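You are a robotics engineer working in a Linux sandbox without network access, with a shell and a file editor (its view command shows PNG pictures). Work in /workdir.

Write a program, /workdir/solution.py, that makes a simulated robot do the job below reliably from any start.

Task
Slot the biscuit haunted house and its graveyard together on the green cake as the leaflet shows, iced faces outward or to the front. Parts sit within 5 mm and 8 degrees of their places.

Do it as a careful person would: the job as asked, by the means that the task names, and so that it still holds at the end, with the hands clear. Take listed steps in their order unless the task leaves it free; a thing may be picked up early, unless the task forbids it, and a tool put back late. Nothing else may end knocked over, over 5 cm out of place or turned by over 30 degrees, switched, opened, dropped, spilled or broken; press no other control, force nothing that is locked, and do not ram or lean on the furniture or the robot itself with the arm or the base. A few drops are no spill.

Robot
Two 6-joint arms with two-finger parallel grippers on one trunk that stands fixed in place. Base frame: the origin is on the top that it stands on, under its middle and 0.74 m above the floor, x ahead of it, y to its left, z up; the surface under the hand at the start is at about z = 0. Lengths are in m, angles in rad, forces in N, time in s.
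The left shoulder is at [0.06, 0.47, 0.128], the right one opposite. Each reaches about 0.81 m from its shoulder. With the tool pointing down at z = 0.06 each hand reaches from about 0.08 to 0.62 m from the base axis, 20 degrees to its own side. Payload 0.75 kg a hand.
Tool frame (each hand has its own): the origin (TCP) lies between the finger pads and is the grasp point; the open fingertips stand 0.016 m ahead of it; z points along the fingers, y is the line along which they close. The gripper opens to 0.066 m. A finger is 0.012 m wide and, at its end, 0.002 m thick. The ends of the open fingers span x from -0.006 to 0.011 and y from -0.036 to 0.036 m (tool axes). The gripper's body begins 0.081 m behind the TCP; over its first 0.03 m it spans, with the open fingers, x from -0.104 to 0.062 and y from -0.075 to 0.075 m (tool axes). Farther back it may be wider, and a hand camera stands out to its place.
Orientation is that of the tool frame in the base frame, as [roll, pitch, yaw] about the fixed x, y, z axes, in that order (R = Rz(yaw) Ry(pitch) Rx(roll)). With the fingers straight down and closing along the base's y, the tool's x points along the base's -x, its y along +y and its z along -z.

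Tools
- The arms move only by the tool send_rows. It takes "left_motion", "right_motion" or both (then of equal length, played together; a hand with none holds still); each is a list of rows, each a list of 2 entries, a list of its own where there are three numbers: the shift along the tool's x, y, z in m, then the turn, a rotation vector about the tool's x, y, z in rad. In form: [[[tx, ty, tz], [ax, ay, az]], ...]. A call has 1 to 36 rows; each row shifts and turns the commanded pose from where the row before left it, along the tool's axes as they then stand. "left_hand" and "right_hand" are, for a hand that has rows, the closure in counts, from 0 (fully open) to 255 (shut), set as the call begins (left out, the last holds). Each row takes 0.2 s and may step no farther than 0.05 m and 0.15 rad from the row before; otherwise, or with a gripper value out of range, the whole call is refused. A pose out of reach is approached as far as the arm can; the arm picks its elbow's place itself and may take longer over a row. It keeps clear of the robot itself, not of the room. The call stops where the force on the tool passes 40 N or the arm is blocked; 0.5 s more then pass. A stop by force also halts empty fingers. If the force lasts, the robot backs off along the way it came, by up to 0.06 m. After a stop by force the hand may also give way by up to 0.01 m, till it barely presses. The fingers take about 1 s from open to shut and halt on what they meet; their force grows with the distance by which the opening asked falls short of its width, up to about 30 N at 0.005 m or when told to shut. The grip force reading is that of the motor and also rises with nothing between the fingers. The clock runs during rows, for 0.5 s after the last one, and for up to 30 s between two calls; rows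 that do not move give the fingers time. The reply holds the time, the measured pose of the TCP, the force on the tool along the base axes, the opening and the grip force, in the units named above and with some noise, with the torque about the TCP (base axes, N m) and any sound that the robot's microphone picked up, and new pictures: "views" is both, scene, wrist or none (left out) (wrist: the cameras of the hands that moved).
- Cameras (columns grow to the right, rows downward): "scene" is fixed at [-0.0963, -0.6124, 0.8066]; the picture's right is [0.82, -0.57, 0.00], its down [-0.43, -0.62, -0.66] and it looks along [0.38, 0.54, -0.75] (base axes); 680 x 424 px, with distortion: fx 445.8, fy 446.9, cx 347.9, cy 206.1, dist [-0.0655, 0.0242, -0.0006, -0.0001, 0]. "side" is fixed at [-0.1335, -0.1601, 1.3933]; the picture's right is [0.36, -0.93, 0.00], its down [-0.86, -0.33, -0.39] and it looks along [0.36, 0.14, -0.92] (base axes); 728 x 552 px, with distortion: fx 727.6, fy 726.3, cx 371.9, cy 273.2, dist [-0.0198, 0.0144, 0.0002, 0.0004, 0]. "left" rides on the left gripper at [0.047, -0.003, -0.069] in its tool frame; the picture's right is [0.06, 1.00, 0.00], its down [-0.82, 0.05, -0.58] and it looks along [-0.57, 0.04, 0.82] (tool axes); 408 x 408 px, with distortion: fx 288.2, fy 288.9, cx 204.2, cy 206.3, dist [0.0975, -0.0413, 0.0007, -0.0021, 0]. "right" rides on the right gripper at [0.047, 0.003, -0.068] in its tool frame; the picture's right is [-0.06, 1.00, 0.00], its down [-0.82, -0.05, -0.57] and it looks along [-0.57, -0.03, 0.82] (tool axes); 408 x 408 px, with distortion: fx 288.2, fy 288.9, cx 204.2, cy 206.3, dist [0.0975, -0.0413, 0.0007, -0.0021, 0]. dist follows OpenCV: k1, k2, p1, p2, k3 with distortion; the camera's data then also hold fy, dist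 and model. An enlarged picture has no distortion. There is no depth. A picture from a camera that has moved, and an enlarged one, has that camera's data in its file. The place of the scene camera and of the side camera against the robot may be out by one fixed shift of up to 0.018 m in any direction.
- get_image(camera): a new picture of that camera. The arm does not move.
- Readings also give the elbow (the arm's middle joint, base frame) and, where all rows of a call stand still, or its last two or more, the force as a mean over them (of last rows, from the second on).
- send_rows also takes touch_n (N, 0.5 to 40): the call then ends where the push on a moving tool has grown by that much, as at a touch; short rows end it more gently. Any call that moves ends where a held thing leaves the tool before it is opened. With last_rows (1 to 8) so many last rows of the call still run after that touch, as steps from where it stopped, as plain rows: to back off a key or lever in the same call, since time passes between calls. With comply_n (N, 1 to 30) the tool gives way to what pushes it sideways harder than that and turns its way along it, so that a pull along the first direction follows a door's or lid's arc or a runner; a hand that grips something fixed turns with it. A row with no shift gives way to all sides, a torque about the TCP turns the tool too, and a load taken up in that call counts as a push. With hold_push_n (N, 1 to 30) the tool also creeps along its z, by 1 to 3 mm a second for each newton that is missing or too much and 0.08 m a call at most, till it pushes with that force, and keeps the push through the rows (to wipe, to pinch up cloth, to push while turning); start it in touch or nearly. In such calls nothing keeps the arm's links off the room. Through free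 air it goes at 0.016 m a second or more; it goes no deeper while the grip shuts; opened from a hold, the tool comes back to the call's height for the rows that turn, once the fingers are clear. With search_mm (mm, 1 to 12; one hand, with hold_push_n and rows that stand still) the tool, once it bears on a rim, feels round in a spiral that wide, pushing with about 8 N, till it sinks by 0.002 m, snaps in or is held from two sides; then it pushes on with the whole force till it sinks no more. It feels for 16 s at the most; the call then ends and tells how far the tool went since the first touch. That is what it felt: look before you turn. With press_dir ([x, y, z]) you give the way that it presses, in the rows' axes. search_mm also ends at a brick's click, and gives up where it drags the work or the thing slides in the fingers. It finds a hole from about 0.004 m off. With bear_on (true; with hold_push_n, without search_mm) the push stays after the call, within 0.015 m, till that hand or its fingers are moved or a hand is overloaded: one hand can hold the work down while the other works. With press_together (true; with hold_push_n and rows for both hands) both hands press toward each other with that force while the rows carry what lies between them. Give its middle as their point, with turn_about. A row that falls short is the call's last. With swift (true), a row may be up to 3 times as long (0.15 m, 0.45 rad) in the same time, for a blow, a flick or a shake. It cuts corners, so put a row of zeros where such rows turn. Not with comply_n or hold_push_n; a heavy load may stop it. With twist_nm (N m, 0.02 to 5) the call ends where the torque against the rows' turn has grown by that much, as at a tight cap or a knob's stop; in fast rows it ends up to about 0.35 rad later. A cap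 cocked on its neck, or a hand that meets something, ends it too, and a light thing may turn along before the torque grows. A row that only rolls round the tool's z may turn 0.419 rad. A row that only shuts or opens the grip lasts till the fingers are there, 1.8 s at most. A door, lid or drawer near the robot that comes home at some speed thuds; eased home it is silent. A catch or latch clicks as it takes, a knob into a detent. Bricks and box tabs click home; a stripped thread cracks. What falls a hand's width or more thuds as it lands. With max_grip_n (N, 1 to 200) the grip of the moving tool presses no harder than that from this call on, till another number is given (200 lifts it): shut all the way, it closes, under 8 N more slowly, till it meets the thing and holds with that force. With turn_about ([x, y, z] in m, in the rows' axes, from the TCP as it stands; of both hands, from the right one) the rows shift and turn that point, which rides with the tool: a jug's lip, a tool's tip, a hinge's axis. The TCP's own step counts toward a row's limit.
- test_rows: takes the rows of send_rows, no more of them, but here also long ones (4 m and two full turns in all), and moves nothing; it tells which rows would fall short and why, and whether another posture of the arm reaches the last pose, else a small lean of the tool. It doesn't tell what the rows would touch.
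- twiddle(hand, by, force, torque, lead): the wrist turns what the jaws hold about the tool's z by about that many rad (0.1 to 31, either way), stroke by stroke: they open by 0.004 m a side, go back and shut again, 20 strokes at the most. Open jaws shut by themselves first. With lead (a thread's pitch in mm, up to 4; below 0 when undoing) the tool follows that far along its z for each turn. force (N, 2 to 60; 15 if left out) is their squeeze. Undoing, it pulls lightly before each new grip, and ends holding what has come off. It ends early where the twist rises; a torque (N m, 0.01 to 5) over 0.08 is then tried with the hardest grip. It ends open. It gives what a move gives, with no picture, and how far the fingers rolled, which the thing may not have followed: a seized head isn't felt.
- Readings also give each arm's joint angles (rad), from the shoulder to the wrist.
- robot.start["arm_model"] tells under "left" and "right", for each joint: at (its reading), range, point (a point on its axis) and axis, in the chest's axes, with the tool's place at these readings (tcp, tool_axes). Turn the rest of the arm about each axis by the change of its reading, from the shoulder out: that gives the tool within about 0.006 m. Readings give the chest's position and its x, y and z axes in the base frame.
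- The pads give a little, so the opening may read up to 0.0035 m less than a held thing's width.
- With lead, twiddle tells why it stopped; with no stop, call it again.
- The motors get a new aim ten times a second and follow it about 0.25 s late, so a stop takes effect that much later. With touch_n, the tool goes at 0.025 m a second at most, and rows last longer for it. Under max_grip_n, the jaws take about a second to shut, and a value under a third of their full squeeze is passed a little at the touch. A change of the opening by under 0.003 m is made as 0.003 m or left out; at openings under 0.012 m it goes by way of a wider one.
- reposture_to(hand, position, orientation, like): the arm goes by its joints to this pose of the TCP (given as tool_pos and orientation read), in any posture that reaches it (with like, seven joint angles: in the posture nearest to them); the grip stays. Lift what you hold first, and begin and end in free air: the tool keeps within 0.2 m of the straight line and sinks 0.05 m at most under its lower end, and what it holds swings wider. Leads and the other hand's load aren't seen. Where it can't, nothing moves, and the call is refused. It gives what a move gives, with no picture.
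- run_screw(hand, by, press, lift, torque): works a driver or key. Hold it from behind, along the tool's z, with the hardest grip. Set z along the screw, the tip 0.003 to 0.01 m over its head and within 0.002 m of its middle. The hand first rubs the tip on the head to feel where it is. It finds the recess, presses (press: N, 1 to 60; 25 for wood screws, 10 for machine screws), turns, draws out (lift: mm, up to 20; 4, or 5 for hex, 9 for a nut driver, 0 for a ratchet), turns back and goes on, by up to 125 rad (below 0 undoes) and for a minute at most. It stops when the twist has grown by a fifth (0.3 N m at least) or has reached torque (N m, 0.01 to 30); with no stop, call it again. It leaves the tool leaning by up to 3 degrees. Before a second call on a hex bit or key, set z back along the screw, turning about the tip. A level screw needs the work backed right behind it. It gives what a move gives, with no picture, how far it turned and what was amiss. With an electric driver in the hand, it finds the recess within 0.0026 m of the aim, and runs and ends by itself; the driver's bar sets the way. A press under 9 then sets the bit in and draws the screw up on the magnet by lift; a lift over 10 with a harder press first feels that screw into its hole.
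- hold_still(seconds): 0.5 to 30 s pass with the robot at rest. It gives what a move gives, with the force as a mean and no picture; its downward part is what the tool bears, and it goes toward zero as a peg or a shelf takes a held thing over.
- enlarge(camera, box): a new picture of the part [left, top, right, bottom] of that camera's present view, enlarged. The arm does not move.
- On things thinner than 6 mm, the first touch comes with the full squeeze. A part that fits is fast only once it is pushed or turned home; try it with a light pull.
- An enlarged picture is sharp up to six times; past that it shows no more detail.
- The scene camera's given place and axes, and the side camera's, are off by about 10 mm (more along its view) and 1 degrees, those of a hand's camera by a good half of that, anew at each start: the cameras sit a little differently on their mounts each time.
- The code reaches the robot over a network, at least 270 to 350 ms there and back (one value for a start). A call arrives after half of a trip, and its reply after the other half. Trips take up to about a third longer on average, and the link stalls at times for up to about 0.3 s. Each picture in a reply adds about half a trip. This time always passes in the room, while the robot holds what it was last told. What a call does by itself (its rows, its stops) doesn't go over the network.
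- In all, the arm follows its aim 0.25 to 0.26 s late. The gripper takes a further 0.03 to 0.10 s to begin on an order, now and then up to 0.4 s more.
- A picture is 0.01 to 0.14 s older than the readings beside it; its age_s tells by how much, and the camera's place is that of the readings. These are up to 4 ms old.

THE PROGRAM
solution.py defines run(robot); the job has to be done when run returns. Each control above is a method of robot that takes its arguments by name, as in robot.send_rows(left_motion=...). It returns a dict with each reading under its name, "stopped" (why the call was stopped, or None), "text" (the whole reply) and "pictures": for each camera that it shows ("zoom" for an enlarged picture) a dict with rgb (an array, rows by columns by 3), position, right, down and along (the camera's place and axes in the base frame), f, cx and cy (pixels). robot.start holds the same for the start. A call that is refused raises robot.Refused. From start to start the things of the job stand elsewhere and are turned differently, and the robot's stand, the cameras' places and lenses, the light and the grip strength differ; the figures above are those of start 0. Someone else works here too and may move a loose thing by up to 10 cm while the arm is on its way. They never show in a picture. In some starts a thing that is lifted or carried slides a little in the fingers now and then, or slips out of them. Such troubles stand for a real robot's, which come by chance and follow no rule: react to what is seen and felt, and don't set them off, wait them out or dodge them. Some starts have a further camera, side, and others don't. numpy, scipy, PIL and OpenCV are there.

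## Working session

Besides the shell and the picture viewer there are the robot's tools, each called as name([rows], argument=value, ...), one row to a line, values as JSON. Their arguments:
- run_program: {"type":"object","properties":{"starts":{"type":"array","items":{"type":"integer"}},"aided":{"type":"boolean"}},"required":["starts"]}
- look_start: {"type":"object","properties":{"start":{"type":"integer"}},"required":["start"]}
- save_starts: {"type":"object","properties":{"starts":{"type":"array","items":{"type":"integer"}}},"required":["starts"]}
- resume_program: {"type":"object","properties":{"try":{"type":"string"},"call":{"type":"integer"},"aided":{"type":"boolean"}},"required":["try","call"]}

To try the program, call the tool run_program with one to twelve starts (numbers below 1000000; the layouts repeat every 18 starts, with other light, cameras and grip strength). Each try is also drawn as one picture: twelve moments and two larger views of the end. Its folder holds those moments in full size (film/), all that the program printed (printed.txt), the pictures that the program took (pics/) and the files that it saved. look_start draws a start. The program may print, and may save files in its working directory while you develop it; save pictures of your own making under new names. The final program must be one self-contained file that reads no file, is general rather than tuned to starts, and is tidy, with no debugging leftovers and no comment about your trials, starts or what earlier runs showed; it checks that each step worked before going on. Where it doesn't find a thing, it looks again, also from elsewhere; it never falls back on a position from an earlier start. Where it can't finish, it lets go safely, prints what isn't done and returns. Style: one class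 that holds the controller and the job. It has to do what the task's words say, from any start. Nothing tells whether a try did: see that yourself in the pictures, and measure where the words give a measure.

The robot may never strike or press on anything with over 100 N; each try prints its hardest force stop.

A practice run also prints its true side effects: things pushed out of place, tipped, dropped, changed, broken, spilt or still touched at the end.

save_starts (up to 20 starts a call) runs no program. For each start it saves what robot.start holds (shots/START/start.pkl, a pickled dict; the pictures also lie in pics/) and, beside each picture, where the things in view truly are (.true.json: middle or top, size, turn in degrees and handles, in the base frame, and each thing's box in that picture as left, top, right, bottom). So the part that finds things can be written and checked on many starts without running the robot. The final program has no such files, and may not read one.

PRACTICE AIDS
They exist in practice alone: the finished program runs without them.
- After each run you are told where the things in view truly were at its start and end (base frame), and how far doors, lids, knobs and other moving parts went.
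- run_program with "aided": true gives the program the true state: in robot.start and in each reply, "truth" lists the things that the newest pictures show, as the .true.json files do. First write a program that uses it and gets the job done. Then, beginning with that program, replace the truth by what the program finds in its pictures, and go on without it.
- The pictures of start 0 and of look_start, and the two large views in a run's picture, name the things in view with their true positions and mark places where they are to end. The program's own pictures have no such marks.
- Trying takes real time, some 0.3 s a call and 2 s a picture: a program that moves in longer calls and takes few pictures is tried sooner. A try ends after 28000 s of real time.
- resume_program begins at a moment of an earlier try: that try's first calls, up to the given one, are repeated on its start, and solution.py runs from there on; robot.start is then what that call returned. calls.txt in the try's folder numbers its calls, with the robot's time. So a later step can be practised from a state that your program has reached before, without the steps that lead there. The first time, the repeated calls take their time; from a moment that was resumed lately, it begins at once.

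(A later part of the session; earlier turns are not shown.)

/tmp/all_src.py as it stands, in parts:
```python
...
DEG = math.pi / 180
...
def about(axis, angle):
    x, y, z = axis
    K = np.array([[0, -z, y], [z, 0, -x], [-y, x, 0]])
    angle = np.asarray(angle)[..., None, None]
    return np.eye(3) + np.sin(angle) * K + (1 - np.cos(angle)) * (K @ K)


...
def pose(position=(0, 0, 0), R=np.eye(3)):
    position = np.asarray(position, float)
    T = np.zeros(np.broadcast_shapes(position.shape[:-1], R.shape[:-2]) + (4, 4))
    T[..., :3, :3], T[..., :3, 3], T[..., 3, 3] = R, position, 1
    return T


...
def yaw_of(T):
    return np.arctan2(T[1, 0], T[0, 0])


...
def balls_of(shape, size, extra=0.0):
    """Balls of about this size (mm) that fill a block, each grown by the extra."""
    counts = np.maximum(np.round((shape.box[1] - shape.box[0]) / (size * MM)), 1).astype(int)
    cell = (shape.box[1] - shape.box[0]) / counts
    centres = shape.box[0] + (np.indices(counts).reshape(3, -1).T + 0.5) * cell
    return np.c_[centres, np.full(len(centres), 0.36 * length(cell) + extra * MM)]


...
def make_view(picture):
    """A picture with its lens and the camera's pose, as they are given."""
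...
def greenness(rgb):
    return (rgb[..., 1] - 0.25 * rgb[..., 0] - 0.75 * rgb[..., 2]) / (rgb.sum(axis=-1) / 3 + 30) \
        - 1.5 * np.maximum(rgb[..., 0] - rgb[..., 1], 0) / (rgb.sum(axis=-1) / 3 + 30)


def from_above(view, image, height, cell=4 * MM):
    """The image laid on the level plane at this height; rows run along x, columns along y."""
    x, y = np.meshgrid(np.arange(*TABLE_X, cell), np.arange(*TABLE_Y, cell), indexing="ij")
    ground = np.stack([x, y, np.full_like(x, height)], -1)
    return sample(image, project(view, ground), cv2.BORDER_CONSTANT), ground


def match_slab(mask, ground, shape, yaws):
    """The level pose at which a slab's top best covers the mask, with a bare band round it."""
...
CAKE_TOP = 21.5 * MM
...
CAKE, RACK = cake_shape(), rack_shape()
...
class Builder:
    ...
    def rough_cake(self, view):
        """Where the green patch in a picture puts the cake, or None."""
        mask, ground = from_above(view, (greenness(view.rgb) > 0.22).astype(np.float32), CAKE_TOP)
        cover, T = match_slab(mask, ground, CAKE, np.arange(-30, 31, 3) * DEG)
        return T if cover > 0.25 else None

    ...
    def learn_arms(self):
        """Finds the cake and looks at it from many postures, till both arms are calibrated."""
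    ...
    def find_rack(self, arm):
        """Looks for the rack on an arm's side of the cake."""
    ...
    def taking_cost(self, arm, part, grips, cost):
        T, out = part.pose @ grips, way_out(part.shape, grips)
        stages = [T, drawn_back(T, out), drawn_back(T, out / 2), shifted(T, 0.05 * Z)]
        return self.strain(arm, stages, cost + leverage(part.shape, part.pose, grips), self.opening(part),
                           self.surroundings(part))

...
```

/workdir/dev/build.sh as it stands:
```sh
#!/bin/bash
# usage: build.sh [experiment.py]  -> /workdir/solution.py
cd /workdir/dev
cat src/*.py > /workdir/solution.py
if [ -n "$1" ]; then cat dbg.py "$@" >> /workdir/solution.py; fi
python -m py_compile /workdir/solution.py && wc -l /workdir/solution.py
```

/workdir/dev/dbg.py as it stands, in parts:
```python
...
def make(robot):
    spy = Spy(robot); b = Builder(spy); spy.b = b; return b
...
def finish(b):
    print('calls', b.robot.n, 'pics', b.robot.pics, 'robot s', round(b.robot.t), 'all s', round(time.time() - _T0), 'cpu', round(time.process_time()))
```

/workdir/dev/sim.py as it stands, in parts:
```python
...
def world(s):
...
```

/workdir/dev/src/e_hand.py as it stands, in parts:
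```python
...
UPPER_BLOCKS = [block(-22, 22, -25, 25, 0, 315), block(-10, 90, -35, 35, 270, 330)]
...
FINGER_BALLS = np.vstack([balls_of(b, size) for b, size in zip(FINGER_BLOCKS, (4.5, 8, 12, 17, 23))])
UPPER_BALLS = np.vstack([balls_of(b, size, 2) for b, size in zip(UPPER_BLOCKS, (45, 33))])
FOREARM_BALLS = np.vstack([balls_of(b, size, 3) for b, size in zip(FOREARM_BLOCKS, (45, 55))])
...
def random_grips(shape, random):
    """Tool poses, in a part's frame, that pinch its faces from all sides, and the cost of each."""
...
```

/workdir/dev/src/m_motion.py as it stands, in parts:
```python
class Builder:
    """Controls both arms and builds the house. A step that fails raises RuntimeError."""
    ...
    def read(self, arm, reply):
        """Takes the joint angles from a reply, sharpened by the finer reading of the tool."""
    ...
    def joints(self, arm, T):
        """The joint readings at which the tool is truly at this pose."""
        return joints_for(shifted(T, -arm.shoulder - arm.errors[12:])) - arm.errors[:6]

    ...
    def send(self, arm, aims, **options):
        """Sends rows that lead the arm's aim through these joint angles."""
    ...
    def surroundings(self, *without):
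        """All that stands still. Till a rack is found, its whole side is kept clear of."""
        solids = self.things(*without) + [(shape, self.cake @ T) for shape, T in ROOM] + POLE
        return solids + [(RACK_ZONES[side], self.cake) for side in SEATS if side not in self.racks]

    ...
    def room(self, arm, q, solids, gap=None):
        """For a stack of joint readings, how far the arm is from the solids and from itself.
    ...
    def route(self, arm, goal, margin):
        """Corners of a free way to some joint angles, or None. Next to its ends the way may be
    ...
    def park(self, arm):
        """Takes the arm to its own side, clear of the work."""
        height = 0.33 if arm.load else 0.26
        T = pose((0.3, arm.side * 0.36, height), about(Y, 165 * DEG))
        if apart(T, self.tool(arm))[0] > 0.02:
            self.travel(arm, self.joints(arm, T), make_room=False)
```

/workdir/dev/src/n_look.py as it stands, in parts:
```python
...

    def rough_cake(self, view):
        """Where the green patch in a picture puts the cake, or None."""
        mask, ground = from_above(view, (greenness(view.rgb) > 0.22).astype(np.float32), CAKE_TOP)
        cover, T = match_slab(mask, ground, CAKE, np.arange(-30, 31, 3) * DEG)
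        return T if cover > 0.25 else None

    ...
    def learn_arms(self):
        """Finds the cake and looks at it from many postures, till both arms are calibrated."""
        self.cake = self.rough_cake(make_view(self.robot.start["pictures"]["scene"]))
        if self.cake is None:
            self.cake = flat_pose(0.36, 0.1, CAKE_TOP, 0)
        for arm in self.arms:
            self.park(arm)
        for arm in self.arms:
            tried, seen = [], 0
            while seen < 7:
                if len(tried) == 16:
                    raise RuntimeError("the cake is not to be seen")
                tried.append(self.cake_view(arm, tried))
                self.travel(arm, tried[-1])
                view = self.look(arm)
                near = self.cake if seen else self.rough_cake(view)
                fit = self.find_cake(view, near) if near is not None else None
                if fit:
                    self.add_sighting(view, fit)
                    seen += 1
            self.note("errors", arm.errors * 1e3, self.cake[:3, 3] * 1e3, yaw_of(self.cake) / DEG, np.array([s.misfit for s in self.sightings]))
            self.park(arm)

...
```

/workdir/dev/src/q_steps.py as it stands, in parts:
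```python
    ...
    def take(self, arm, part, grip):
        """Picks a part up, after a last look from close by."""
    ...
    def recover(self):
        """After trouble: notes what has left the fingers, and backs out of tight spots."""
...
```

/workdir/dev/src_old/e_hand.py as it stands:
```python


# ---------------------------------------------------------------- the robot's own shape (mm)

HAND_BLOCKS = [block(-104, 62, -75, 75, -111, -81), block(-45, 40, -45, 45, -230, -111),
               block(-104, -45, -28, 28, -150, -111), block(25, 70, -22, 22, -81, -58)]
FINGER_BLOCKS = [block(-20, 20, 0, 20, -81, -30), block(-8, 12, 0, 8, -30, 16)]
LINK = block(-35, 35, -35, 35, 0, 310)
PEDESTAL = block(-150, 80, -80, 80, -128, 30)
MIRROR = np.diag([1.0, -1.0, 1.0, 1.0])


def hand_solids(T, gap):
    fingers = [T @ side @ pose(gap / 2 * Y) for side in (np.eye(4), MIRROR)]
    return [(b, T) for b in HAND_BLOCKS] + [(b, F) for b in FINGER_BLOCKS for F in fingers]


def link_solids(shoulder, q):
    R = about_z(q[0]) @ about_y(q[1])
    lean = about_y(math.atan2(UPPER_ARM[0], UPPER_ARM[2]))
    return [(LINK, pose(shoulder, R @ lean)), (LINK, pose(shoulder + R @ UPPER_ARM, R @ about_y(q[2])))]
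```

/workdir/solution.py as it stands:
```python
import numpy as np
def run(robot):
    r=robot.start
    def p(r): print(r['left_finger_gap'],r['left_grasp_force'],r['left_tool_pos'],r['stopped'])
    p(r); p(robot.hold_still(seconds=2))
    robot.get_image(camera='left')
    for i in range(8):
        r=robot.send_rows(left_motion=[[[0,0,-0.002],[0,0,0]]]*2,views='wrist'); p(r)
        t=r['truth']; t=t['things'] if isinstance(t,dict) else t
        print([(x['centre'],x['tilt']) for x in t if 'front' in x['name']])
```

```bash
cd /workdir/runs; cat 026_start13/solution.py; echo ------; cat 028_start13/solution.py; echo -----; cat 022_start13/solution.py; cat 022_start13/printed.txt | tail -2
```

```text
import numpy as np
Z=[[[0,0,0],[0,0,0]]]
def run(robot):
    def g(c,n=1,**k):
        r=robot.send_rows(left_motion=Z*n,left_hand=c,**k)
        return round(r['left_finger_gap']*1e3,1),r['left_grasp_force']
    def width():
        im=robot.enlarge(camera='left',box=[170,150,250,230])['pictures']['zoom']['rgb'].astype(float)
        l=im[117:123].mean(0); s=(l[:,0]-l[:,2])/(l.sum(1)+10)
        return int((s>0.12).sum())
    for c in (228,229,230,231,232):
        o=[]
        for i in range(14):
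            a=g(200-i%4,max_grip_n=200); b=g(c,max_grip_n=4)
            if b[0]<6.9: o.append(b)
            if b[0]<6.5 and b[1]<.4: break
        w=width(); print(c,o,w)
        if w<135: break
------
import numpy as np
Z=[[[0,0,0],[0,0,0]]]
def run(robot):
    def g(c,n=1,**k):
        r=robot.send_rows(left_motion=Z*n,left_hand=c,**k)
        return round(r['left_finger_gap']*1e3,1),r['left_grasp_force']
    def width():
        im=robot.enlarge(camera='left',box=[165,160,235,230])['pictures']['zoom']['rgb'].astype(float)
        l=im[72:80].mean(0); s=(l[:,0]-l[:,2])/(l.sum(1)+10); k=np.flatnonzero(s>0.12)
        return len(k),int(k.mean())
    print(width())
    for c,f,n in ((227,200,16),(228,200,12),(227,4,12)):
        for i in range(n):
            a=g(200-i%5,max_grip_n=200); b=g(c,max_grip_n=f)
            if b[0]<7.1 or b[0]>8.3:
                w=width(); g(196,max_grip_n=200); w2=width(); print(c,f,a[0],b,w,w2)
                if w2[0]<125: return
-----
import numpy as np
Z=[[[0,0,0],[0,0,0]]]
def run(robot):
    def g(c,n=1,**k):
        r=robot.send_rows(right_motion=Z*n,right_hand=c,**k)
        return round(r['right_finger_gap']*1e3,1),r['right_grasp_force'],r['time']
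    C=lambda mm:int(round(255*(1-mm/66)))
    for f in (200,3):
      for frm in (40,20,13,10):
        o=[]
        for i in range(6):
            a=g(C(frm),max_grip_n=f); b=g(C(6.5),max_grip_n=f); o.append((a[0],b[0],round(b[2]-a[2],1)))
        print(f,frm,o)
    o=[]
    g(C(12),max_grip_n=200)
    for c in range(215,250,2): b=g(c); o.append((round(66*(1-c/255),1),b[0],b[1],round(b[2],1)))
    print(o)
    g(C(12)); o=[]
    for i in range(8): b=g(C(7)); o.append((b[0],round(b[2],1)))
    print(o)
[(10.4, 10.0, 0.0, 389.8), (9.8, 10.0, 0.0, 390.9), (9.3, 10.0, 0.0, 391.9), (8.8, 10.0, 0.1, 392.9), (8.3, 8.1, 0.0, 394.5), (7.8, 8.1, 0.0, 395.5), (7.2, 8.1, 0.0, 396.6), (6.7, 8.1, 0.0, 397.6), (6.2, 5.9, 0.0, 399.2), (5.7, 5.9, 0.1, 400.2), (5.2, 5.9, 0.0, 401.3), (4.7, 5.9, 0.0, 402.4), (4.1, 4.4, 0.2, 403.9), (3.6, 4.4, 0.0, 405.0), (3.1, 4.4, 0.0, 406.0), (2.6, 4.4, 0.1, 407.0), (2.1, 1.1, 0.1, 408.6), (1.6, 1.1, 0.0, 409.6)]
[(6.7, 412.2), (6.7, 413.2), (6.7, 414.3), (6.7, 415.3), (6.7, 416.3), (6.7, 417.4), (6.7, 418.4), (6.7, 419.4)]
```

```bash
cd /workdir; cat > solution.py <<'EOF'
import numpy as np
from scipy.spatial.transform import Rotation as Ro
Z=[[[0,0,0],[0,0,0]]]
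def run(robot):
    def g(c,n=1,**k):
        r=robot.send_rows(left_motion=Z*n,left_hand=c,**k)
        return round(r['left_finger_gap']*1e3,1),r['left_grasp_force'],r
    def show(tag,r):
        t=r['truth']; t=t['things'] if isinstance(t,dict) else t
        x=[x for x in t if 'plain' in x['name']][0]
        print(tag,r['left_finger_gap'],r['left_grasp_force'],np.round(1e3*(np.array(x['centre'])-r['left_tool_pos'])),x['tilt'],x['yaw'])
    o=[]
    for i in range(20):
        a=g(200-i%5,max_grip_n=200); b=g(228); o.append((a[0],b[0],b[1]))
        if b[0]<6.8 and b[1]>0.6: break
    print(o)
    r=b[2]
    def mv(r,d,n):
        R=Ro.from_euler('xyz',r['left_orientation']).as_matrix()
        return robot.send_rows(left_motion=[[list(R.T@np.array(d)/n),[0,0,0]]]*n,views='wrist')
    for i in range(3): r=mv(r,(0,0,.012),4); show('up',r)
    r=mv(r,(0,0,.08),6); show('up',r)
    r=mv(r,(-.1,0.05,0),4); show('side',r)
    r=mv(r,(0,0.1,0),3); show('side',r)
    for ax,s in ((1,.4),(1,-.4),(2,.6),(2,-.6),(2,1.2),(2,-1.2)):
        v=[0,0,0]; v[ax]=s/10
        r=robot.send_rows(left_motion=[[[0,0,0],v]]*10,views='wrist'); show((ax,s),r)
EOF
```

```text
(no output)
```

resume_program(try="027_start13", call=58, aided=true)

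```text
start 13: the program ran to its end; ended at 277 s after 16 calls; force stops 0; side effects: hh back is still touched; picture: runs/030_start13/film.png
truly, at the start (base frame, m): gingerbread house front middle [0.435, 0.523, 0.078], turned -83.0 degrees; gingerbread side wall middle [0.278, 0.566, 0.047], turned -83.0 degrees; gingerbread side wall middle [0.294, 0.443, 0.047], turned -83.0 degrees; split tree biscuit middle [0.353, 0.573, 0.057], turned -83.0 degrees; pointed tree biscuit middle [0.368, 0.454, 0.055], turned -83.0 degrees; ghost biscuit middle [0.228, 0.405, 0.041], turned -83.0 degrees; gravestone biscuit middle [0.205, 0.591, 0.035], turned -83.0 degrees; gravestone biscuit middle [0.212, 0.53, 0.035], turned -83.0 degrees; gravestone biscuit middle [0.22, 0.468, 0.035], turned -83.0 degrees; plain gingerbread gable middle [0.45, -0.17, 0.078], turned -90.0 degrees; bat biscuit middle [0.285, -0.17, 0.041], turned -90.0 degrees; roof biscuit middle [0.34, -0.17, 0.053], turned -90.0 degrees; roof biscuit middle [0.395, -0.17, 0.053], turned -90.0 degrees; sugar pumpkin middle [0.332, -0.349, 0.023], turned -36.0 degrees; fence biscuit middle [0.23, -0.085, 0.032], turned -90.0 degrees; fence biscuit middle [0.23, -0.178, 0.032], turned -90.0 degrees
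truly, at the end (base frame, m): gingerbread house front middle [0.435, 0.523, 0.078], turned -83.0 degrees; gingerbread side wall middle [0.278, 0.566, 0.047], turned -83.0 degrees; gingerbread side wall middle [0.294, 0.443, 0.047], turned -83.0 degrees; split tree biscuit middle [0.353, 0.573, 0.057], turned -83.0 degrees; pointed tree biscuit middle [0.368, 0.454, 0.055], turned -83.0 degrees; ghost biscuit middle [0.228, 0.405, 0.041], turned -83.0 degrees; gravestone biscuit middle [0.205, 0.591, 0.035], turned -83.0 degrees; gravestone biscuit middle [0.212, 0.53, 0.035], turned -83.0 degrees; gravestone biscuit middle [0.22, 0.468, 0.035], turned -83.0 degrees; plain gingerbread gable middle [0.347, -0.009, 0.176], turned -92.0 degrees; bat biscuit middle [0.285, -0.17, 0.041], turned -90.0 degrees; roof biscuit middle [0.34, -0.17, 0.053], turned -90.0 degrees; roof biscuit middle [0.395, -0.17, 0.053], turned -90.0 degrees; sugar pumpkin middle [0.332, -0.349, 0.023], turned -36.0 degrees; fence biscuit middle [0.23, -0.085, 0.032], turned -90.0 degrees; fence biscuit middle [0.23, -0.178, 0.032], turned -90.0 degrees
[(14.4, 7.0, 0.1), (14.1, 6.7, 1.5)]
up 0.0067 1.4 [-21. -39. -70.] 1 -90.0
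up 0.0067 1.0 [-21. -38. -70.] 1 -90.0
up 0.0067 1.4 [-21. -38. -70.] 1 -90.0
up 0.0067 1.6 [-16. -35. -73.] 4 -89.0
side 0.0067 1.9 [-21. -30. -74.] 7 -91.0
side 0.0067 1.6 [-22. -30. -76.] 8 -92.0
(1, 0.4) 0.0067 1.0 [-10.  -4. -81.] 25 -91.0
(1, -0.4) 0.0067 0.5 [-21. -35. -78.] 2 -92.0
(2, 0.6) 0.0067 2.0 [  9. -37. -72.] 30 -100.0
(2, -0.6) 0.0067 0.9 [-22. -32. -80.] 5 -92.0
(2, 1.2) 0.007 3.4 [ 28. -44. -54.] 58 -108.0
(2, -1.2) 0.0067 1.3 [-21. -31. -81.] 7 -92.0
```

```bash
cd /workdir; cat > solution.py <<'EOF'
import numpy as np
Z=[[[0,0,0],[0,0,0]]]
def run(robot):
    rng=np.random.default_rng(1)
    def g(n=1,**k):
        r=robot.send_rows(left_motion=Z*n,**k)
        return round(r['left_finger_gap']*1e3,1),r['left_grasp_force']
    for c,f,lift in ((227,7.9,0),(227,7.9,1),(228,7.9,1),(228,4,0)):
        o=[]
        for i in range(24):
            s=int(rng.integers(190,206))
            a=g(left_hand=s,max_grip_n=200); b=g(left_hand=c,max_grip_n=f)
            t=f'{a[0]}>{b[0]}'
            if b[0]<6.9:
                d=g(8,max_grip_n=200) if lift else g(8)
                t+=f'/{b[1]}>>{d[0]}/{d[1]}'
            o.append(t)
            if b[0]<6.5 and b[1]<.4: print(c,f,lift,*o,'DENT'); return
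        print(c,f,lift,*o)
EOF
```

```text
(no output)
```

resume_program(try="027_start13", call=58)

```text
start 13: the program ran to its end; ended at 501 s after 176 calls; force stops 0; side effects: hh back is still touched; picture: runs/031_start13/film.png
truly, at the start (base frame, m): gingerbread house front middle [0.435, 0.523, 0.078], turned -83.0 degrees; gingerbread side wall middle [0.278, 0.566, 0.047], turned -83.0 degrees; gingerbread side wall middle [0.294, 0.443, 0.047], turned -83.0 degrees; split tree biscuit middle [0.353, 0.573, 0.057], turned -83.0 degrees; pointed tree biscuit middle [0.368, 0.454, 0.055], turned -83.0 degrees; ghost biscuit middle [0.228, 0.405, 0.041], turned -83.0 degrees; gravestone biscuit middle [0.205, 0.591, 0.035], turned -83.0 degrees; gravestone biscuit middle [0.212, 0.53, 0.035], turned -83.0 degrees; gravestone biscuit middle [0.22, 0.468, 0.035], turned -83.0 degrees; plain gingerbread gable middle [0.45, -0.17, 0.078], turned -90.0 degrees; bat biscuit middle [0.285, -0.17, 0.041], turned -90.0 degrees; roof biscuit middle [0.34, -0.17, 0.053], turned -90.0 degrees; roof biscuit middle [0.395, -0.17, 0.053], turned -90.0 degrees; sugar pumpkin middle [0.332, -0.349, 0.023], turned -36.0 degrees; fence biscuit middle [0.23, -0.085, 0.032], turned -90.0 degrees; fence biscuit middle [0.23, -0.178, 0.032], turned -90.0 degrees
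truly, at the end (base frame, m): gingerbread house front middle [0.435, 0.523, 0.078], turned -83.0 degrees; gingerbread side wall middle [0.278, 0.566, 0.047], turned -83.0 degrees; gingerbread side wall middle [0.294, 0.443, 0.047], turned -83.0 degrees; split tree biscuit middle [0.353, 0.573, 0.057], turned -83.0 degrees; pointed tree biscuit middle [0.368, 0.454, 0.055], turned -83.0 degrees; ghost biscuit middle [0.228, 0.405, 0.041], turned -83.0 degrees; gravestone biscuit middle [0.205, 0.591, 0.035], turned -83.0 degrees; gravestone biscuit middle [0.212, 0.53, 0.035], turned -83.0 degrees; gravestone biscuit middle [0.22, 0.468, 0.035], turned -83.0 degrees; plain gingerbread gable middle [0.45, -0.17, 0.078], turned -91.0 degrees; bat biscuit middle [0.285, -0.17, 0.041], turned -90.0 degrees; roof biscuit middle [0.34, -0.17, 0.053], turned -90.0 degrees; roof biscuit middle [0.395, -0.17, 0.053], turned -90.0 degrees; sugar pumpkin middle [0.332, -0.349, 0.023], turned -36.0 degrees; fence biscuit middle [0.23, -0.085, 0.032], turned -90.0 degrees; fence biscuit middle [0.23, -0.178, 0.032], turned -90.0 degrees
227 7.9 0 15.5>10.0 15.2>8.1 13.3>8.1 12.9>12.9 16.6>6.3/2.2>>6.7/1.0 16.6>5.9/3.0>>6.7/0.9 13.7>5.9/2.8>>8.1/0.1 13.3>7.8 15.9>10.0 15.5>9.2 13.7>10.7 15.2>8.1 15.2>9.6 13.3>6.7/1.8>>6.7/2.1 15.5>8.9 14.8>7.8 13.7>7.0 14.8>7.8 17.0>6.3/1.6>>6.3/2.3 16.3>8.1 12.9>10.0 12.9>12.9 12.9>10.0 12.9>10.0
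227 7.9 1 12.9>10.0 15.2>8.1 15.2>8.1 13.3>6.3/1.4>>6.3/2.0 16.3>7.8 15.9>12.9 16.3>6.3/1.7>>6.3/1.4 15.5>12.9 12.9>10.0 15.9>10.0 14.8>7.4 15.5>8.9 12.9>9.6 15.5>9.2 14.8>7.8 15.5>9.2 16.6>6.3/2.4>>6.3/2.2 14.1>6.7/1.4>>6.7/1.4 16.6>5.9/2.5>>6.3/1.9 15.5>8.9 14.8>8.9 14.8>7.8 16.6>6.3/2.5>>6.3/1.7 13.3>8.1
228 7.9 1 14.1>6.7/1.3>>6.7/1.1 12.6>8.1 17.0>6.7/1.5>>6.3/1.7 14.4>8.1 15.9>7.8 14.4>7.0 13.3>7.8 15.9>8.9 13.7>5.9/2.9>>5.9/2.1 16.3>7.8 15.5>8.9 12.6>8.9 15.5>7.8 14.8>7.4 15.5>9.2 16.3>7.8 14.8>7.8 14.8>7.8 14.4>7.0 14.1>7.4 15.5>8.9 14.8>7.4 13.3>5.9/3.3>>7.8/0.1 12.9>9.6
228 4 0 15.5>7.4 16.3>8.9 13.7>6.7/0.1>>6.7/0.0 14.4>7.8 13.7>7.0 15.2>6.3/0.7>>6.3/0.8 15.2>6.3/0.2>>6.3/0.0 DENT
```

```bash
cd /workdir; cat > solution.py <<'EOF'
import numpy as np
from scipy.spatial.transform import Rotation as Ro
Z=[[[0,0,0],[0,0,0]]]
def run(robot):
    def g(c,n=1,**k):
        r=robot.send_rows(left_motion=Z*n,left_hand=c,**k)
        return round(r['left_finger_gap']*1e3,1),r['left_grasp_force'],r
    def show(tag,r):
        t=r['truth']; t=t['things'] if isinstance(t,dict) else t
        x=[x for x in t if 'plain' in x['name']][0]
        R=Ro.from_euler('xyz',r['left_orientation']).as_matrix()
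        print(tag,r['time'],r['left_finger_gap'],r['left_grasp_force'],np.round(1e3*R.T@(np.array(x['centre'])-r['left_tool_pos']),1),x['tilt'])
    o=[]
    for i in range(20):
        a=g(200-i%5,max_grip_n=200); b=g(228); o.append((a[0],b[0],b[1]))
        if b[0]<6.8 and b[1]>0.6: break
    print(o)
    r=b[2]
    def mv(r,d,n):
        R=Ro.from_euler('xyz',r['left_orientation']).as_matrix()
        t=np.arange(n+1)/n; w=np.diff(t-np.sin(2*np.pi*t)/2/np.pi)
        return robot.send_rows(left_motion=[[list(R.T@np.array(d)*k),[0,0,0]] for k in w],views='wrist')
    r=mv(r,(0,0,.03),10); show('up',r)
    for i in range(3):
        robot.hold_still(seconds=20); r=robot.send_rows(left_motion=Z,views='wrist'); show('wait',r)
    r=mv(r,(0,0,.08),14); show('up',r)
    for i in range(2):
        r=mv(r,(-.1,0.1,0),14); show('side',r)
        r=mv(r,(.1,-0.1,0),14); show('back',r)
    for i in range(2):
        r=mv(r,(-.1,0.1,0),30); show('slow side',r)
        r=mv(r,(.1,-0.1,0),30); show('slow back',r)
EOF
```

```text
(no output)
```

resume_program(try="027_start13", call=58, aided=true)

```text
start 13: the program ran to its end; ended at 363 s after 20 calls; force stops 0; side effects: none; picture: runs/032_start13/film.png
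truly, at the start (base frame, m): gingerbread house front middle [0.435, 0.523, 0.078], turned -83.0 degrees; gingerbread side wall middle [0.278, 0.566, 0.047], turned -83.0 degrees; gingerbread side wall middle [0.294, 0.443, 0.047], turned -83.0 degrees; split tree biscuit middle [0.353, 0.573, 0.057], turned -83.0 degrees; pointed tree biscuit middle [0.368, 0.454, 0.055], turned -83.0 degrees; ghost biscuit middle [0.228, 0.405, 0.041], turned -83.0 degrees; gravestone biscuit middle [0.205, 0.591, 0.035], turned -83.0 degrees; gravestone biscuit middle [0.212, 0.53, 0.035], turned -83.0 degrees; gravestone biscuit middle [0.22, 0.468, 0.035], turned -83.0 degrees; plain gingerbread gable middle [0.45, -0.17, 0.078], turned -90.0 degrees; bat biscuit middle [0.285, -0.17, 0.041], turned -90.0 degrees; roof biscuit middle [0.34, -0.17, 0.053], turned -90.0 degrees; roof biscuit middle [0.395, -0.17, 0.053], turned -90.0 degrees; sugar pumpkin middle [0.332, -0.349, 0.023], turned -36.0 degrees; fence biscuit middle [0.23, -0.085, 0.032], turned -90.0 degrees; fence biscuit middle [0.23, -0.178, 0.032], turned -90.0 degrees
truly, at the end (base frame, m): gingerbread house front middle [0.435, 0.523, 0.078], turned -83.0 degrees; gingerbread side wall middle [0.278, 0.566, 0.047], turned -83.0 degrees; gingerbread side wall middle [0.294, 0.443, 0.047], turned -83.0 degrees; split tree biscuit middle [0.353, 0.573, 0.057], turned -83.0 degrees; pointed tree biscuit middle [0.368, 0.454, 0.055], turned -83.0 degrees; ghost biscuit middle [0.228, 0.405, 0.041], turned -83.0 degrees; gravestone biscuit middle [0.205, 0.591, 0.035], turned -83.0 degrees; gravestone biscuit middle [0.212, 0.53, 0.035], turned -83.0 degrees; gravestone biscuit middle [0.22, 0.468, 0.035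], turned -83.0 degrees; plain gingerbread gable middle [0.383, -0.066, 0.061], turned -31.0 degrees; bat biscuit middle [0.285, -0.17, 0.041], turned -90.0 degrees; roof biscuit middle [0.34, -0.17, 0.053], turned -90.0 degrees; roof biscuit middle [0.397, -0.17, 0.053], turned -90.0 degrees; sugar pumpkin middle [0.332, -0.349, 0.023], turned -36.0 degrees; fence biscuit middle [0.23, -0.085, 0.032], turned -90.0 degrees; fence biscuit middle [0.23, -0.178, 0.032], turned -90.0 degrees
[(14.4, 7.0, 0.1), (14.1, 6.7, 1.5)]
up 250.3 0.0067 1.4 [ 62.3 -12.3  52.3] 1
wait 272.3 0.0067 2.4 [ 63.6 -12.6  51.5] 2
wait 294.3 0.0067 2.5 [ 63.8 -12.4  51.3] 1
wait 316.4 0.0067 2.4 [ 63.9 -12.6  50.7] 1
up 320.1 0.0067 2.0 [63.6 -6.  50.8] 1
side 323.9 0.0067 1.8 [ 71.1 -13.3  45.8] 7
back 327.7 0.0067 1.3 [74.  -5.6 47.4] 6
side 331.4 0.0067 1.5 [83.4 -9.7 41.2] 14
back 335.2 0.0067 1.1 [83.6 -4.2 43.5] 13
slow side 342.2 0.0059 0.0 [184.1  34.7  73.6] 51
slow back 349.2 0.0059 0.1 [234.5 -57.2 -23.3] 51
slow side 356.2 0.0059 0.1 [188.   34.9  75.4] 51
slow back 363.2 0.0059 0.1 [239.3 -56.6 -21.7] 51
```

```bash
cd /workdir; python - <<'EOF'
s=open('solution.py').read()
s=s.replace("""    for i in range(3):
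        robot.hold_still(seconds=20); r=robot.send_rows(left_motion=Z,views='wrist'); show('wait',r)
    r=mv(r,(0,0,.08),14)""","    r=mv(r,(0,0,.14),20)").replace("x['tilt'])","x['tilt'],x['foot_top_z'],r['left_force'])")
open('solution.py','w').write(s)
EOF
```

```text
(no output)
```

resume_program(try="027_start13", call=58, aided=true)

```text
start 13: the program ran to its end; ended at 297 s after 14 calls; force stops 0; side effects: hh back is still touched; hh back does not stay where it was left; picture: runs/033_start13/film.png
truly, at the start (base frame, m): gingerbread house front middle [0.435, 0.523, 0.078], turned -83.0 degrees; gingerbread side wall middle [0.278, 0.566, 0.047], turned -83.0 degrees; gingerbread side wall middle [0.294, 0.443, 0.047], turned -83.0 degrees; split tree biscuit middle [0.353, 0.573, 0.057], turned -83.0 degrees; pointed tree biscuit middle [0.368, 0.454, 0.055], turned -83.0 degrees; ghost biscuit middle [0.228, 0.405, 0.041], turned -83.0 degrees; gravestone biscuit middle [0.205, 0.591, 0.035], turned -83.0 degrees; gravestone biscuit middle [0.212, 0.53, 0.035], turned -83.0 degrees; gravestone biscuit middle [0.22, 0.468, 0.035], turned -83.0 degrees; plain gingerbread gable middle [0.45, -0.17, 0.078], turned -90.0 degrees; bat biscuit middle [0.285, -0.17, 0.041], turned -90.0 degrees; roof biscuit middle [0.34, -0.17, 0.053], turned -90.0 degrees; roof biscuit middle [0.395, -0.17, 0.053], turned -90.0 degrees; sugar pumpkin middle [0.332, -0.349, 0.023], turned -36.0 degrees; fence biscuit middle [0.23, -0.085, 0.032], turned -90.0 degrees; fence biscuit middle [0.23, -0.178, 0.032], turned -90.0 degrees
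truly, at the end (base frame, m): gingerbread house front middle [0.435, 0.523, 0.078], turned -83.0 degrees; gingerbread side wall middle [0.278, 0.566, 0.047], turned -83.0 degrees; gingerbread side wall middle [0.294, 0.443, 0.047], turned -83.0 degrees; split tree biscuit middle [0.353, 0.573, 0.057], turned -83.0 degrees; pointed tree biscuit middle [0.368, 0.454, 0.055], turned -83.0 degrees; ghost biscuit middle [0.228, 0.405, 0.041], turned -83.0 degrees; gravestone biscuit middle [0.205, 0.591, 0.035], turned -83.0 degrees; gravestone biscuit middle [0.212, 0.53, 0.035], turned -83.0 degrees; gravestone biscuit middle [0.22, 0.468, 0.035], turned -83.0 degrees; plain gingerbread gable middle [0.455, -0.152, 0.242], turned -87.0 degrees; bat biscuit middle [0.285, -0.17, 0.041], turned -90.0 degrees; roof biscuit middle [0.34, -0.17, 0.053], turned -90.0 degrees; roof biscuit middle [0.395, -0.17, 0.053], turned -90.0 degrees; sugar pumpkin middle [0.332, -0.349, 0.023], turned -36.0 degrees; fence biscuit middle [0.23, -0.085, 0.032], turned -90.0 degrees; fence biscuit middle [0.23, -0.178, 0.032], turned -90.0 degrees
[(14.4, 7.0, 0.1), (14.1, 6.7, 1.5)]
up 250.3 0.0067 1.4 [ 62.3 -12.3  52.3] 1 [0.013, 0.158] [-3.9, 3.6, -7.4]
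up 254.2 0.0067 1.3 [62.3 -4.7 47.7] 1 [0.157, 0.306] [0.5, -0.6, -2.2]
side 258.1 0.0067 1.9 [ 66.9 -11.   47. ] 5 [0.138, 0.294] [13.0, -12.9, -0.5]
back 261.8 0.0067 1.5 [70.4 -3.1 47.2] 5 [0.154, 0.312] [-9.6, 6.3, -0.6]
side 265.6 0.0067 2.1 [70.9 -9.5 46. ] 7 [0.134, 0.296] [14.4, -12.4, 0.4]
back 269.4 0.0067 1.8 [73.5 -2.7 46.2] 6 [0.152, 0.313] [0.2, -0.6, 0.6]
slow side 276.4 0.0067 2.2 [73.3 -9.  45.9] 8 [0.135, 0.299] [13.4, -12.3, -0.4]
slow back 282.8 0.0067 0.8 [74.6 -2.4 46.6] 7 [0.155, 0.317] [-9.8, 5.3, -0.2]
slow side 289.9 0.0067 1.4 [74.3 -8.8 45.8] 8 [0.139, 0.304] [13.8, -12.0, -0.5]
slow back 296.9 0.0067 1.0 [73.9 -2.6 46.9] 7 [0.161, 0.323] [-5.2, 3.6, 0.7]
```

```bash
cd /workdir/dev; cat sim.py; cat t2.py; cat ../runs/027_start0/log.txt | head -20 | cut -c1-200; cat ../runs/027_start0/printed.txt | tail -5
```

```text
"""offline planning harness: perfect arms, true poses"""
from lib import *
src=''.join(open(f).read() for f in sorted(glob.glob('/workdir/dev/src/[m-y]*.py')))
VERB=[0]
Builder.note=lambda self,*a: print('   ',*[round(float(x),3) if isinstance(x,(float,np.floating)) else x for x in a]) if VERB[0] else None
Builder.keep=lambda *a:None
F=pickle.load(open('/workdir/dev/fixed.pkl','rb'))
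def world(s):
    st=pickle.load(open(f'/workdir/shots/{s}/start.pkl','rb'))
    b=Builder(Record(start=st))
    th={(t['name'],tuple(t['centre'])):t for c in('side','scene') for t in json.load(open(f'/workdir/shots/{s}/pics/000_{c}.true.json'))['things']}.values()
    T=F[s,'side'][1]; b.cake=flat_pose(T[0,3],T[1,3],CAKE_TOP,0)
    for side,ref in (('left','gingerbread house front'),('right','plain gingerbread gable')):
        r=[t for t in th if t['name']==ref][0]; b.racks[side]=flat_pose(*r['centre'][:2],0,(r['yaw']+90)*DEG)
    for p in b.parts:
        if p.rack: p.pose=b.racks[p.rack]@p.seat
        else:
            t=[t for t in th if 'pump' in t['name']][0]; p.pose=flat_pose(*t['centre'][:2],0,0)@UPRIGHT
            if t['tilt']: p.pose=pose((*t['centre'][:2],.0125))@spin(Z,t['yaw']*DEG)@UPRIGHT@spin(X,t['tilt']*DEG)@pose(-p.shape.centre)
    return b
from sim import *
for s in map(int,sys.argv[1:]):
    b=world(s);print('layout',s,b.cake[:2,3])
    for place in LEAFLET:
        part=[p for p in b.parts if p.kind==place.kind and not p.place][0];t=time.time()
        try:
            pl=b.plan(part,place)
            ang=lambda G:round(math.degrees(math.atan2(G[0,2],-G[1,2])))
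            print(f'  {part.kind:13s}{pl.arm.name:6s}{pl.cost:5.1f}',(apply(pl.grip,PINCH)[:2]*1e3).round(),ang(pl.grip),*(['HAND',(apply(pl.second,PINCH)[:2]*1e3).round(),ang(pl.second),pl.meeting[:3,3]] if pl.meeting is not None else []),f'{time.time()-t:.1f}s')
        except RuntimeError as e: print('  ',part.kind,'FAIL',e)
        part.pose=b.cake@place.poses[0];part.place=place;part.rack=None
0 travel left 2 [-0.53 -0.46  1.93  0.13  1.44 -0.53] [300. 360. 260.]
Traceback (most recent call last):
  File "solution.py", line 1555, in run
    b.learn_arms()
    ~~~~~~~~~~~~^^
  File "solution.py", line 1153, in learn_arms
    self.park(arm)
    ~~~~~~~~~^^^^^
  File "solution.py", line 969, in park
    self.travel(arm, self.joints(arm, T), make_room=False)
    ~~~~~~~~~~~^^^^^^^^^^^^^^^^^^^^^^^^^^^^^^^^^^^^^^^^^^^
  File "solution.py", line 956, in travel
    raise RuntimeError(f"the {arm.name} arm has no free way")
RuntimeError: the right arm has no free way
  File "solution.py", line 956, in travel
    raise RuntimeError(f"the {arm.name} arm has no free way")
RuntimeError: the right arm has no free way

calls 1 pics 0 robot s 2 all s 2 cpu 1
```

```bash
cd /workdir/dev; cat > t3.py <<'EOF'
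from sim import *
for s in range(18):
    st=pickle.load(open(f'/workdir/shots/{s}/start.pkl','rb'))
    b=Builder(Record(start=st)); true=world(s).cake
    b.cake=b.rough_cake(make_view(st['pictures']['scene']))
    if b.cake is None: print(s,'none'); continue
    o=[]
    for arm in b.arms:
        T = pose((0.3, arm.side * 0.36, 0.26), about(Y, 165 * DEG))
        q=np.array([arm.joints,b.joints(arm,T)]); sol=b.surroundings()
        rs=np.array([b.room(arm,q,[x]) for x in sol])
        o.append((rs.min(0)*1e3).round()); o.append(rs.argmin(0)); o.append(b.route(arm,q[1],.014) is not None)
    print(s,((b.cake-true)[:2,3]*1e3).round(),round(yaw_of(b.cake)/DEG),*o)
EOF
python t3.py
```

```text
0 [-20.   7.] -3 [20. 20.] [0 0] True [-31. -19.] [11 11] False
1 [ -7. -15.] 0 [ 8. 16.] [10 10] False [-17.  -4.] [11 11] False
2 [-81. -28.] 0 [-37. -38.] [10 10] False [-11.   5.] [6 6] False
3 [57.  7.] 3 [20. 20.] [0 0] True [20. 20.] [0 0] True
4 [-32.   5.] 3 [-17.  -8.] [10 10] False [ 0. 20.] [11  0] False
5 [ 27. -27.] 0 [20. 20.] [0 0] True [19. 20.] [11  0] True
6 [-17. -59.] 0 [16. 20.] [10  0] True [-10.   4.] [11 11] False
7 [ -8. -41.] 3 [-14.  -7.] [10  2] False [14. 20.] [11  0] True
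8 [  6. -13.] 0 [20. 20.] [0 0] True [19. 20.] [5 0] True
9 [-14. -35.] 3 [ 13. -13.] [10  2] False [20. 20.] [0 0] True
10 [-37. -27.] 0 [-39. -36.] [10 10] False [-42. -38.] [11 11] False
11 [ 20. -23.] 3 [12. 20.] [10 10] False [20. 20.] [0 0] True
12 [ -5. -31.] 0 [20. 20.] [0 0] True [10. 20.] [11  0] False
13 [-25.  10.] 0 [20. 20.] [0 0] True [ 0. 20.] [5 0] True
14 [-20. -21.] 0 [-37. -35.] [10 10] False [ 0. 11.] [ 5 11] False
15 [-13.  23.] 3 [16. 20.] [10  0] True [20. 20.] [0 0] True
16 [ -1. -10.] 0 [20. 20.] [0 0] True [17. 20.] [11  0] True
17 [ 19. -24.] -3 [15. 20.] [10  0] True [-39. -38.] [11 11] False
```

```bash
cd /workdir/dev; python - <<'EOF'
import re
def sub(f,a,b,n=1):
    s=open(f).read(); assert s.count(a)>=1,(f,a); open(f,'w').write(s.replace(a,b) if n==0 else s.replace(a,b,n))
sub('src/e_hand.py',"UPPER_BALLS = np.vstack([balls_of(b, size, 2) for b, size in zip(UPPER_BLOCKS, (45, 33))])",
"UPPER_BALLS = np.vstack([balls_of(b, size, 2) for b, size in zip(UPPER_BLOCKS, (45, 33))])[3:]")
sub('src/m_motion.py',"T = pose((0.3, arm.side * 0.36, height)","T = pose((0.35, arm.side * 0.36, height)")
sub('src/n_look.py','''    def rough_cake(self, view):
        """Where the green patch in a picture puts the cake, or None."""
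        mask, ground = from_above(view, (greenness(view.rgb) > 0.22).astype(np.float32), CAKE_TOP)
        cover, T = match_slab(mask, ground, CAKE, np.arange(-30, 31, 3) * DEG)
''','''    def rough_cake(self, *views):
        """Where the green patch in some pictures puts the cake, or None."""
        masks, grounds = zip(*[from_above(view, np.float32(greenness(view.rgb) > 0.22), CAKE_TOP) for view in views])
        cover, T = match_slab(np.max(masks, axis=0), grounds[0], CAKE, np.arange(-30, 31, 3) * DEG)
''')
sub('src/n_look.py','self.rough_cake(make_view(self.robot.start["pictures"]["scene"]))','self.rough_cake(*map(make_view, self.robot.start["pictures"].values()))')
EOF
sed -i "s/b.rough_cake(make_view(st\['pictures'\]\['scene'\]))/b.rough_cake(*map(make_view,[v for k,v in st['pictures'].items() if k!='side']))/; s/pose((0.3, arm.side/pose((0.35, arm.side/" t3.py; python t3.py; python -c "
from lib import *
print(UPPER_BALLS*1e3)
for s in range(18):
    st=pickle.load(open(f'/workdir/shots/{s}/start.pkl','rb')); print(s,st['left_tool_pos'],st['right_tool_pos'],list(st['pictures']))"
```

```text
0 [-16.   7.] 0 [20. 20.] [0 0] True [20. 20.] [0 0] True
1 [-3.  1.] 0 [20. 20.] [0 0] True [20. 20.] [0 0] True
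2 [-81. -24.] 3 [20. 20.] [0 0] True [20. 20.] [0 0] True
3 [57. 47.] -3 [20. 20.] [0 0] True [20. 20.] [0 0] True
4 [-0.  1.] 0 [20. 20.] [0 0] True [20. 20.] [0 0] True
5 [ 27. -27.] 0 [20. 20.] [0 0] True [20. 20.] [0 0] True
6 [ 27. -11.] 3 [20. 20.] [0 0] True [20. 20.] [0 0] True
7 [  4. -25.] 3 [20. 20.] [0 0] True [20. 20.] [0 0] True
8 [  6. -13.] 0 [20. 20.] [0 0] True [19. 20.] [5 0] True
9 [-14.  -7.] 3 [20. 20.] [0 0] True [20. 20.] [0 0] True
10 [-41. -19.] 3 [20. 20.] [0 0] True [20. 20.] [0 0] True
11 [ 20. -19.] 3 [20. 20.] [0 0] True [20. 20.] [0 0] True
12 [ -5. -27.] 0 [20. 20.] [0 0] True [20. 20.] [0 0] True
13 [-25.  10.] 0 [20. 20.] [0 0] True [ 0. 20.] [5 0] True
14 [ 4. 19.] -9 [20. 20.] [0 0] True [20. 20.] [0 0] True
15 [-13.  23.] 3 [20. 20.] [0 0] True [20. 20.] [0 0] True
16 [ -1. -14.] 0 [20. 20.] [0 0] True [20. 20.] [0 0] True
17 [ 19. -24.] -3 [20. 20.] [0 0] True [20. 20.] [0 0] True
[[  0.     0.   157.5   30.94]
 [  0.     0.   202.5   30.94]
 [  0.     0.   247.5   30.94]
 [  0.     0.   292.5   30.94]
 [  6.67 -17.5  285.    22.48]
 [  6.67 -17.5  315.    22.48]
 [  6.67  17.5  285.    22.48]
 [  6.67  17.5  315.    22.48]
 [ 40.   -17.5  285.    22.48]
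 [ 40.   -17.5  315.    22.48]
 [ 40.    17.5  285.    22.48]
 [ 40.    17.5  315.    22.48]
 [ 73.33 -17.5  285.    22.48]
 [ 73.33 -17.5  315.    22.48]
 [ 73.33  17.5  285.    22.48]
 [ 73.33  17.5  315.    22.48]]
0 [0.3781, 0.2417, 0.2156] [0.3342, -0.1181, 0.2155] ['scene', 'right', 'left', 'side']
1 [0.3422, 0.2412, 0.2542] [0.344, -0.0822, 0.214] ['scene', 'right', 'left', 'side']
2 [0.3001, 0.3332, 0.3272] [0.2903, 0.0026, 0.2129] ['scene', 'right', 'left', 'side']
3 [0.3049, 0.1809, 0.2425] [0.2785, -0.0814, 0.259] ['scene', 'right', 'left', 'side']
4 [0.3126, 0.167, 0.2687] [0.3454, -0.0775, 0.2143] ['scene', 'right', 'left', 'side']
5 [0.3228, 0.1459, 0.2162] [0.3418, -0.0919, 0.2152] ['scene', 'right', 'left', 'side']
6 [0.2852, 0.2104, 0.2951] [0.3464, -0.0729, 0.2142] ['scene', 'right', 'left', 'side']
7 [0.3264, 0.1378, 0.2357] [0.33, -0.1289, 0.2153] ['scene', 'right', 'left', 'side']
8 [0.3078, 0.3439, 0.2381] [0.396, -0.4702, 0.2038] ['scene', 'right', 'left', 'side']
9 [0.3732, 0.19, 0.2156] [0.334, -0.118, 0.2366] ['scene', 'right', 'left', 'side']
10 [0.3222, 0.1478, 0.2156] [0.3451, -0.0796, 0.2146] ['scene', 'right', 'left', 'side']
11 [0.2861, 0.209, 0.3058] [0.2889, -0.0284, 0.2596] ['scene', 'right', 'left', 'side']
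12 [0.363, 0.208, 0.2162] [0.2847, -0.0543, 0.2143] ['scene', 'right', 'left', 'side']
13 [0.3163, 0.4835, 0.2642] [0.3958, -0.4698, 0.2044] ['scene', 'right', 'left', 'side']
14 [0.3339, 0.3072, 0.2828] [0.3956, -0.4696, 0.2042] ['scene', 'right', 'left', 'side']
15 [0.3606, 0.3997, 0.3025] [0.3959, -0.4701, 0.2046] ['scene', 'right', 'left', 'side']
16 [0.2699, 0.3622, 0.3268] [0.2899, 0.0035, 0.2135] ['scene', 'right', 'left', 'side']
17 [0.3242, 0.1423, 0.2156] [0.3318, -0.1228, 0.2149] ['scene', 'right', 'left', 'side']
```

```bash
cd /workdir/dev; cat > x6.py <<'EOF'
class Done(Exception): pass
def trials(self, arm, part):
    o=[]
    def g(c):
        self.send(arm,[arm.aim],max_grip_n=200,**{arm.name+'_hand':int(c)}); return round(arm.gap*1e3,1),arm.squeeze
    for i in range(26):
        c=228 if i<6 else 229 if i<16 else 230
        s=self.random.integers(190,215); a=g(s); b=g(c)
        self.note('T',part.kind.replace(' ','_'),s,a[0],c,b[0],b[1])
        if b[0]<6.5 and b[1]<.5: break
    raise Done
Builder.close_on=trials
def run(robot):
    b = make(robot)
    try:
        b.learn_arms()
        for arm in b.arms: b.find_rack(arm)
        for part in b.parts[:-1]:
            grips, quality = random_grips(part.shape, b.random)
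            arm=b.left if part.rack=='left' else b.right
            cost=b.taking_cost(arm, part, grips, quality)
            try: b.take(arm,part,grips[cost.argmin()])
            except Done: pass
            except RuntimeError as e: b.note('TROUBLE',part.kind,e)
            b.recover()
        for arm in b.arms: b.park(arm)
    except Exception: traceback.print_exc(file=_LOG); print(traceback.format_exc()[-600:])
    finish(b)
EOF
./build.sh x6.py
```

```text
1579 /workdir/solution.py
```

run_program(starts=[0,5])

```text
start 0: the program ran to its end; ended at 1345 s after 715 calls; force stops 0; side effects: none; picture: runs/034_start0/film.png
truly, at the start (base frame, m): gingerbread house front middle [0.432, 0.345, 0.078], turned -91.0 degrees; gingerbread side wall middle [0.283, 0.41, 0.047], turned -91.0 degrees; gingerbread side wall middle [0.281, 0.286, 0.047], turned -91.0 degrees; split tree biscuit middle [0.358, 0.406, 0.057], turned -91.0 degrees; pointed tree biscuit middle [0.356, 0.286, 0.055], turned -91.0 degrees; ghost biscuit middle [0.211, 0.257, 0.041], turned -91.0 degrees; gravestone biscuit middle [0.214, 0.445, 0.035], turned -91.0 degrees; gravestone biscuit middle [0.213, 0.383, 0.035], turned -91.0 degrees; gravestone biscuit middle [0.212, 0.321, 0.035], turned -91.0 degrees; plain gingerbread gable middle [0.45, -0.32, 0.078], turned -90.0 degrees; bat biscuit middle [0.285, -0.32, 0.041], turned -90.0 degrees; roof biscuit middle [0.34, -0.32, 0.053], turned -90.0 degrees; roof biscuit middle [0.395, -0.32, 0.053], turned -90.0 degrees; sugar pumpkin middle [0.304, -0.503, 0.023], turned -19.0 degrees; fence biscuit middle [0.23, -0.235, 0.032], turned -90.0 degrees; fence biscuit middle [0.23, -0.328, 0.032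], turned -90.0 degrees
truly, at the end (base frame, m): gingerbread house front middle [0.432, 0.345, 0.078], turned -91.0 degrees; gingerbread side wall middle [0.284, 0.41, 0.047], turned -91.0 degrees; gingerbread side wall middle [0.283, 0.286, 0.047], turned -91.0 degrees; split tree biscuit middle [0.36, 0.406, 0.057], turned -92.0 degrees; pointed tree biscuit middle [0.357, 0.286, 0.055], turned -91.0 degrees; ghost biscuit middle [0.213, 0.257, 0.041], turned -91.0 degrees; gravestone biscuit middle [0.216, 0.445, 0.035], turned -91.0 degrees; gravestone biscuit middle [0.213, 0.382, 0.035], turned -91.0 degrees; gravestone biscuit middle [0.213, 0.321, 0.035], turned -91.0 degrees; plain gingerbread gable middle [0.451, -0.32, 0.078], turned -89.0 degrees; bat biscuit middle [0.286, -0.32, 0.041], turned -90.0 degrees; roof biscuit middle [0.341, -0.32, 0.053], turned -90.0 degrees; roof biscuit middle [0.395, -0.32, 0.053], turned -90.0 degrees; sugar pumpkin middle [0.304, -0.503, 0.023], turned -19.0 degrees; fence biscuit middle [0.23, -0.235, 0.032], turned -90.0 degrees; fence biscuit middle [0.23, -0.328, 0.032], turned -88.0 degrees
calls 715 pics 31 robot s 1145 all s 1164 cpu 19

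start 5: the program ran to its end; ended at 1295 s after 720 calls; force stops 0; side effects: none; picture: runs/034_start5/film.png
truly, at the start (base frame, m): gingerbread house front middle [0.469, 0.375, 0.078], turned -86.0 degrees; gingerbread side wall middle [0.315, 0.426, 0.047], turned -86.0 degrees; gingerbread side wall middle [0.324, 0.303, 0.047], turned -86.0 degrees; split tree biscuit middle [0.39, 0.43, 0.057], turned -86.0 degrees; pointed tree biscuit middle [0.399, 0.31, 0.055], turned -86.0 degrees; ghost biscuit middle [0.257, 0.268, 0.041], turned -86.0 degrees; gravestone biscuit middle [0.243, 0.455, 0.035], turned -86.0 degrees; gravestone biscuit middle [0.247, 0.393, 0.035], turned -86.0 degrees; gravestone biscuit middle [0.252, 0.332, 0.035], turned -86.0 degrees; plain gingerbread gable middle [0.431, -0.323, 0.078], turned -87.0 degrees; bat biscuit middle [0.266, -0.332, 0.041], turned -87.0 degrees; roof biscuit middle [0.321, -0.329, 0.053], turned -87.0 degrees; roof biscuit middle [0.376, -0.326, 0.053], turned -87.0 degrees; sugar pumpkin middle [0.562, -0.306, 0.023], turned 15.0 degrees; fence biscuit middle [0.206, -0.25, 0.032], turned -87.0 degrees; fence biscuit middle [0.211, -0.343, 0.032], turned -87.0 degrees
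truly, at the end (base frame, m): gingerbread house front middle [0.469, 0.375, 0.078], turned -85.0 degrees; gingerbread side wall middle [0.315, 0.426, 0.047], turned -86.0 degrees; gingerbread side wall middle [0.324, 0.302, 0.047], turned -86.0 degrees; split tree biscuit middle [0.391, 0.43, 0.057], turned -86.0 degrees; pointed tree biscuit middle [0.399, 0.311, 0.055], turned -85.0 degrees; ghost biscuit middle [0.257, 0.268, 0.041], turned -84.0 degrees; gravestone biscuit middle [0.243, 0.456, 0.035], turned -86.0 degrees; gravestone biscuit middle [0.247, 0.393, 0.035], turned -85.0 degrees; gravestone biscuit middle [0.251, 0.331, 0.035], turned -86.0 degrees; plain gingerbread gable middle [0.43, -0.323, 0.078], turned -87.0 degrees; bat biscuit middle [0.265, -0.332, 0.041], turned -87.0 degrees; roof biscuit middle [0.321, -0.329, 0.053], turned -87.0 degrees; roof biscuit middle [0.375, -0.326, 0.053], turned -87.0 degrees; sugar pumpkin middle [0.562, -0.306, 0.023], turned 15.0 degrees; fence biscuit middle [0.207, -0.25, 0.032], turned -87.0 degrees; fence biscuit middle [0.211, -0.343, 0.032], turned -87.0 degrees
calls 720 pics 31 robot s 1053 all s 1071 cpu 19
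```

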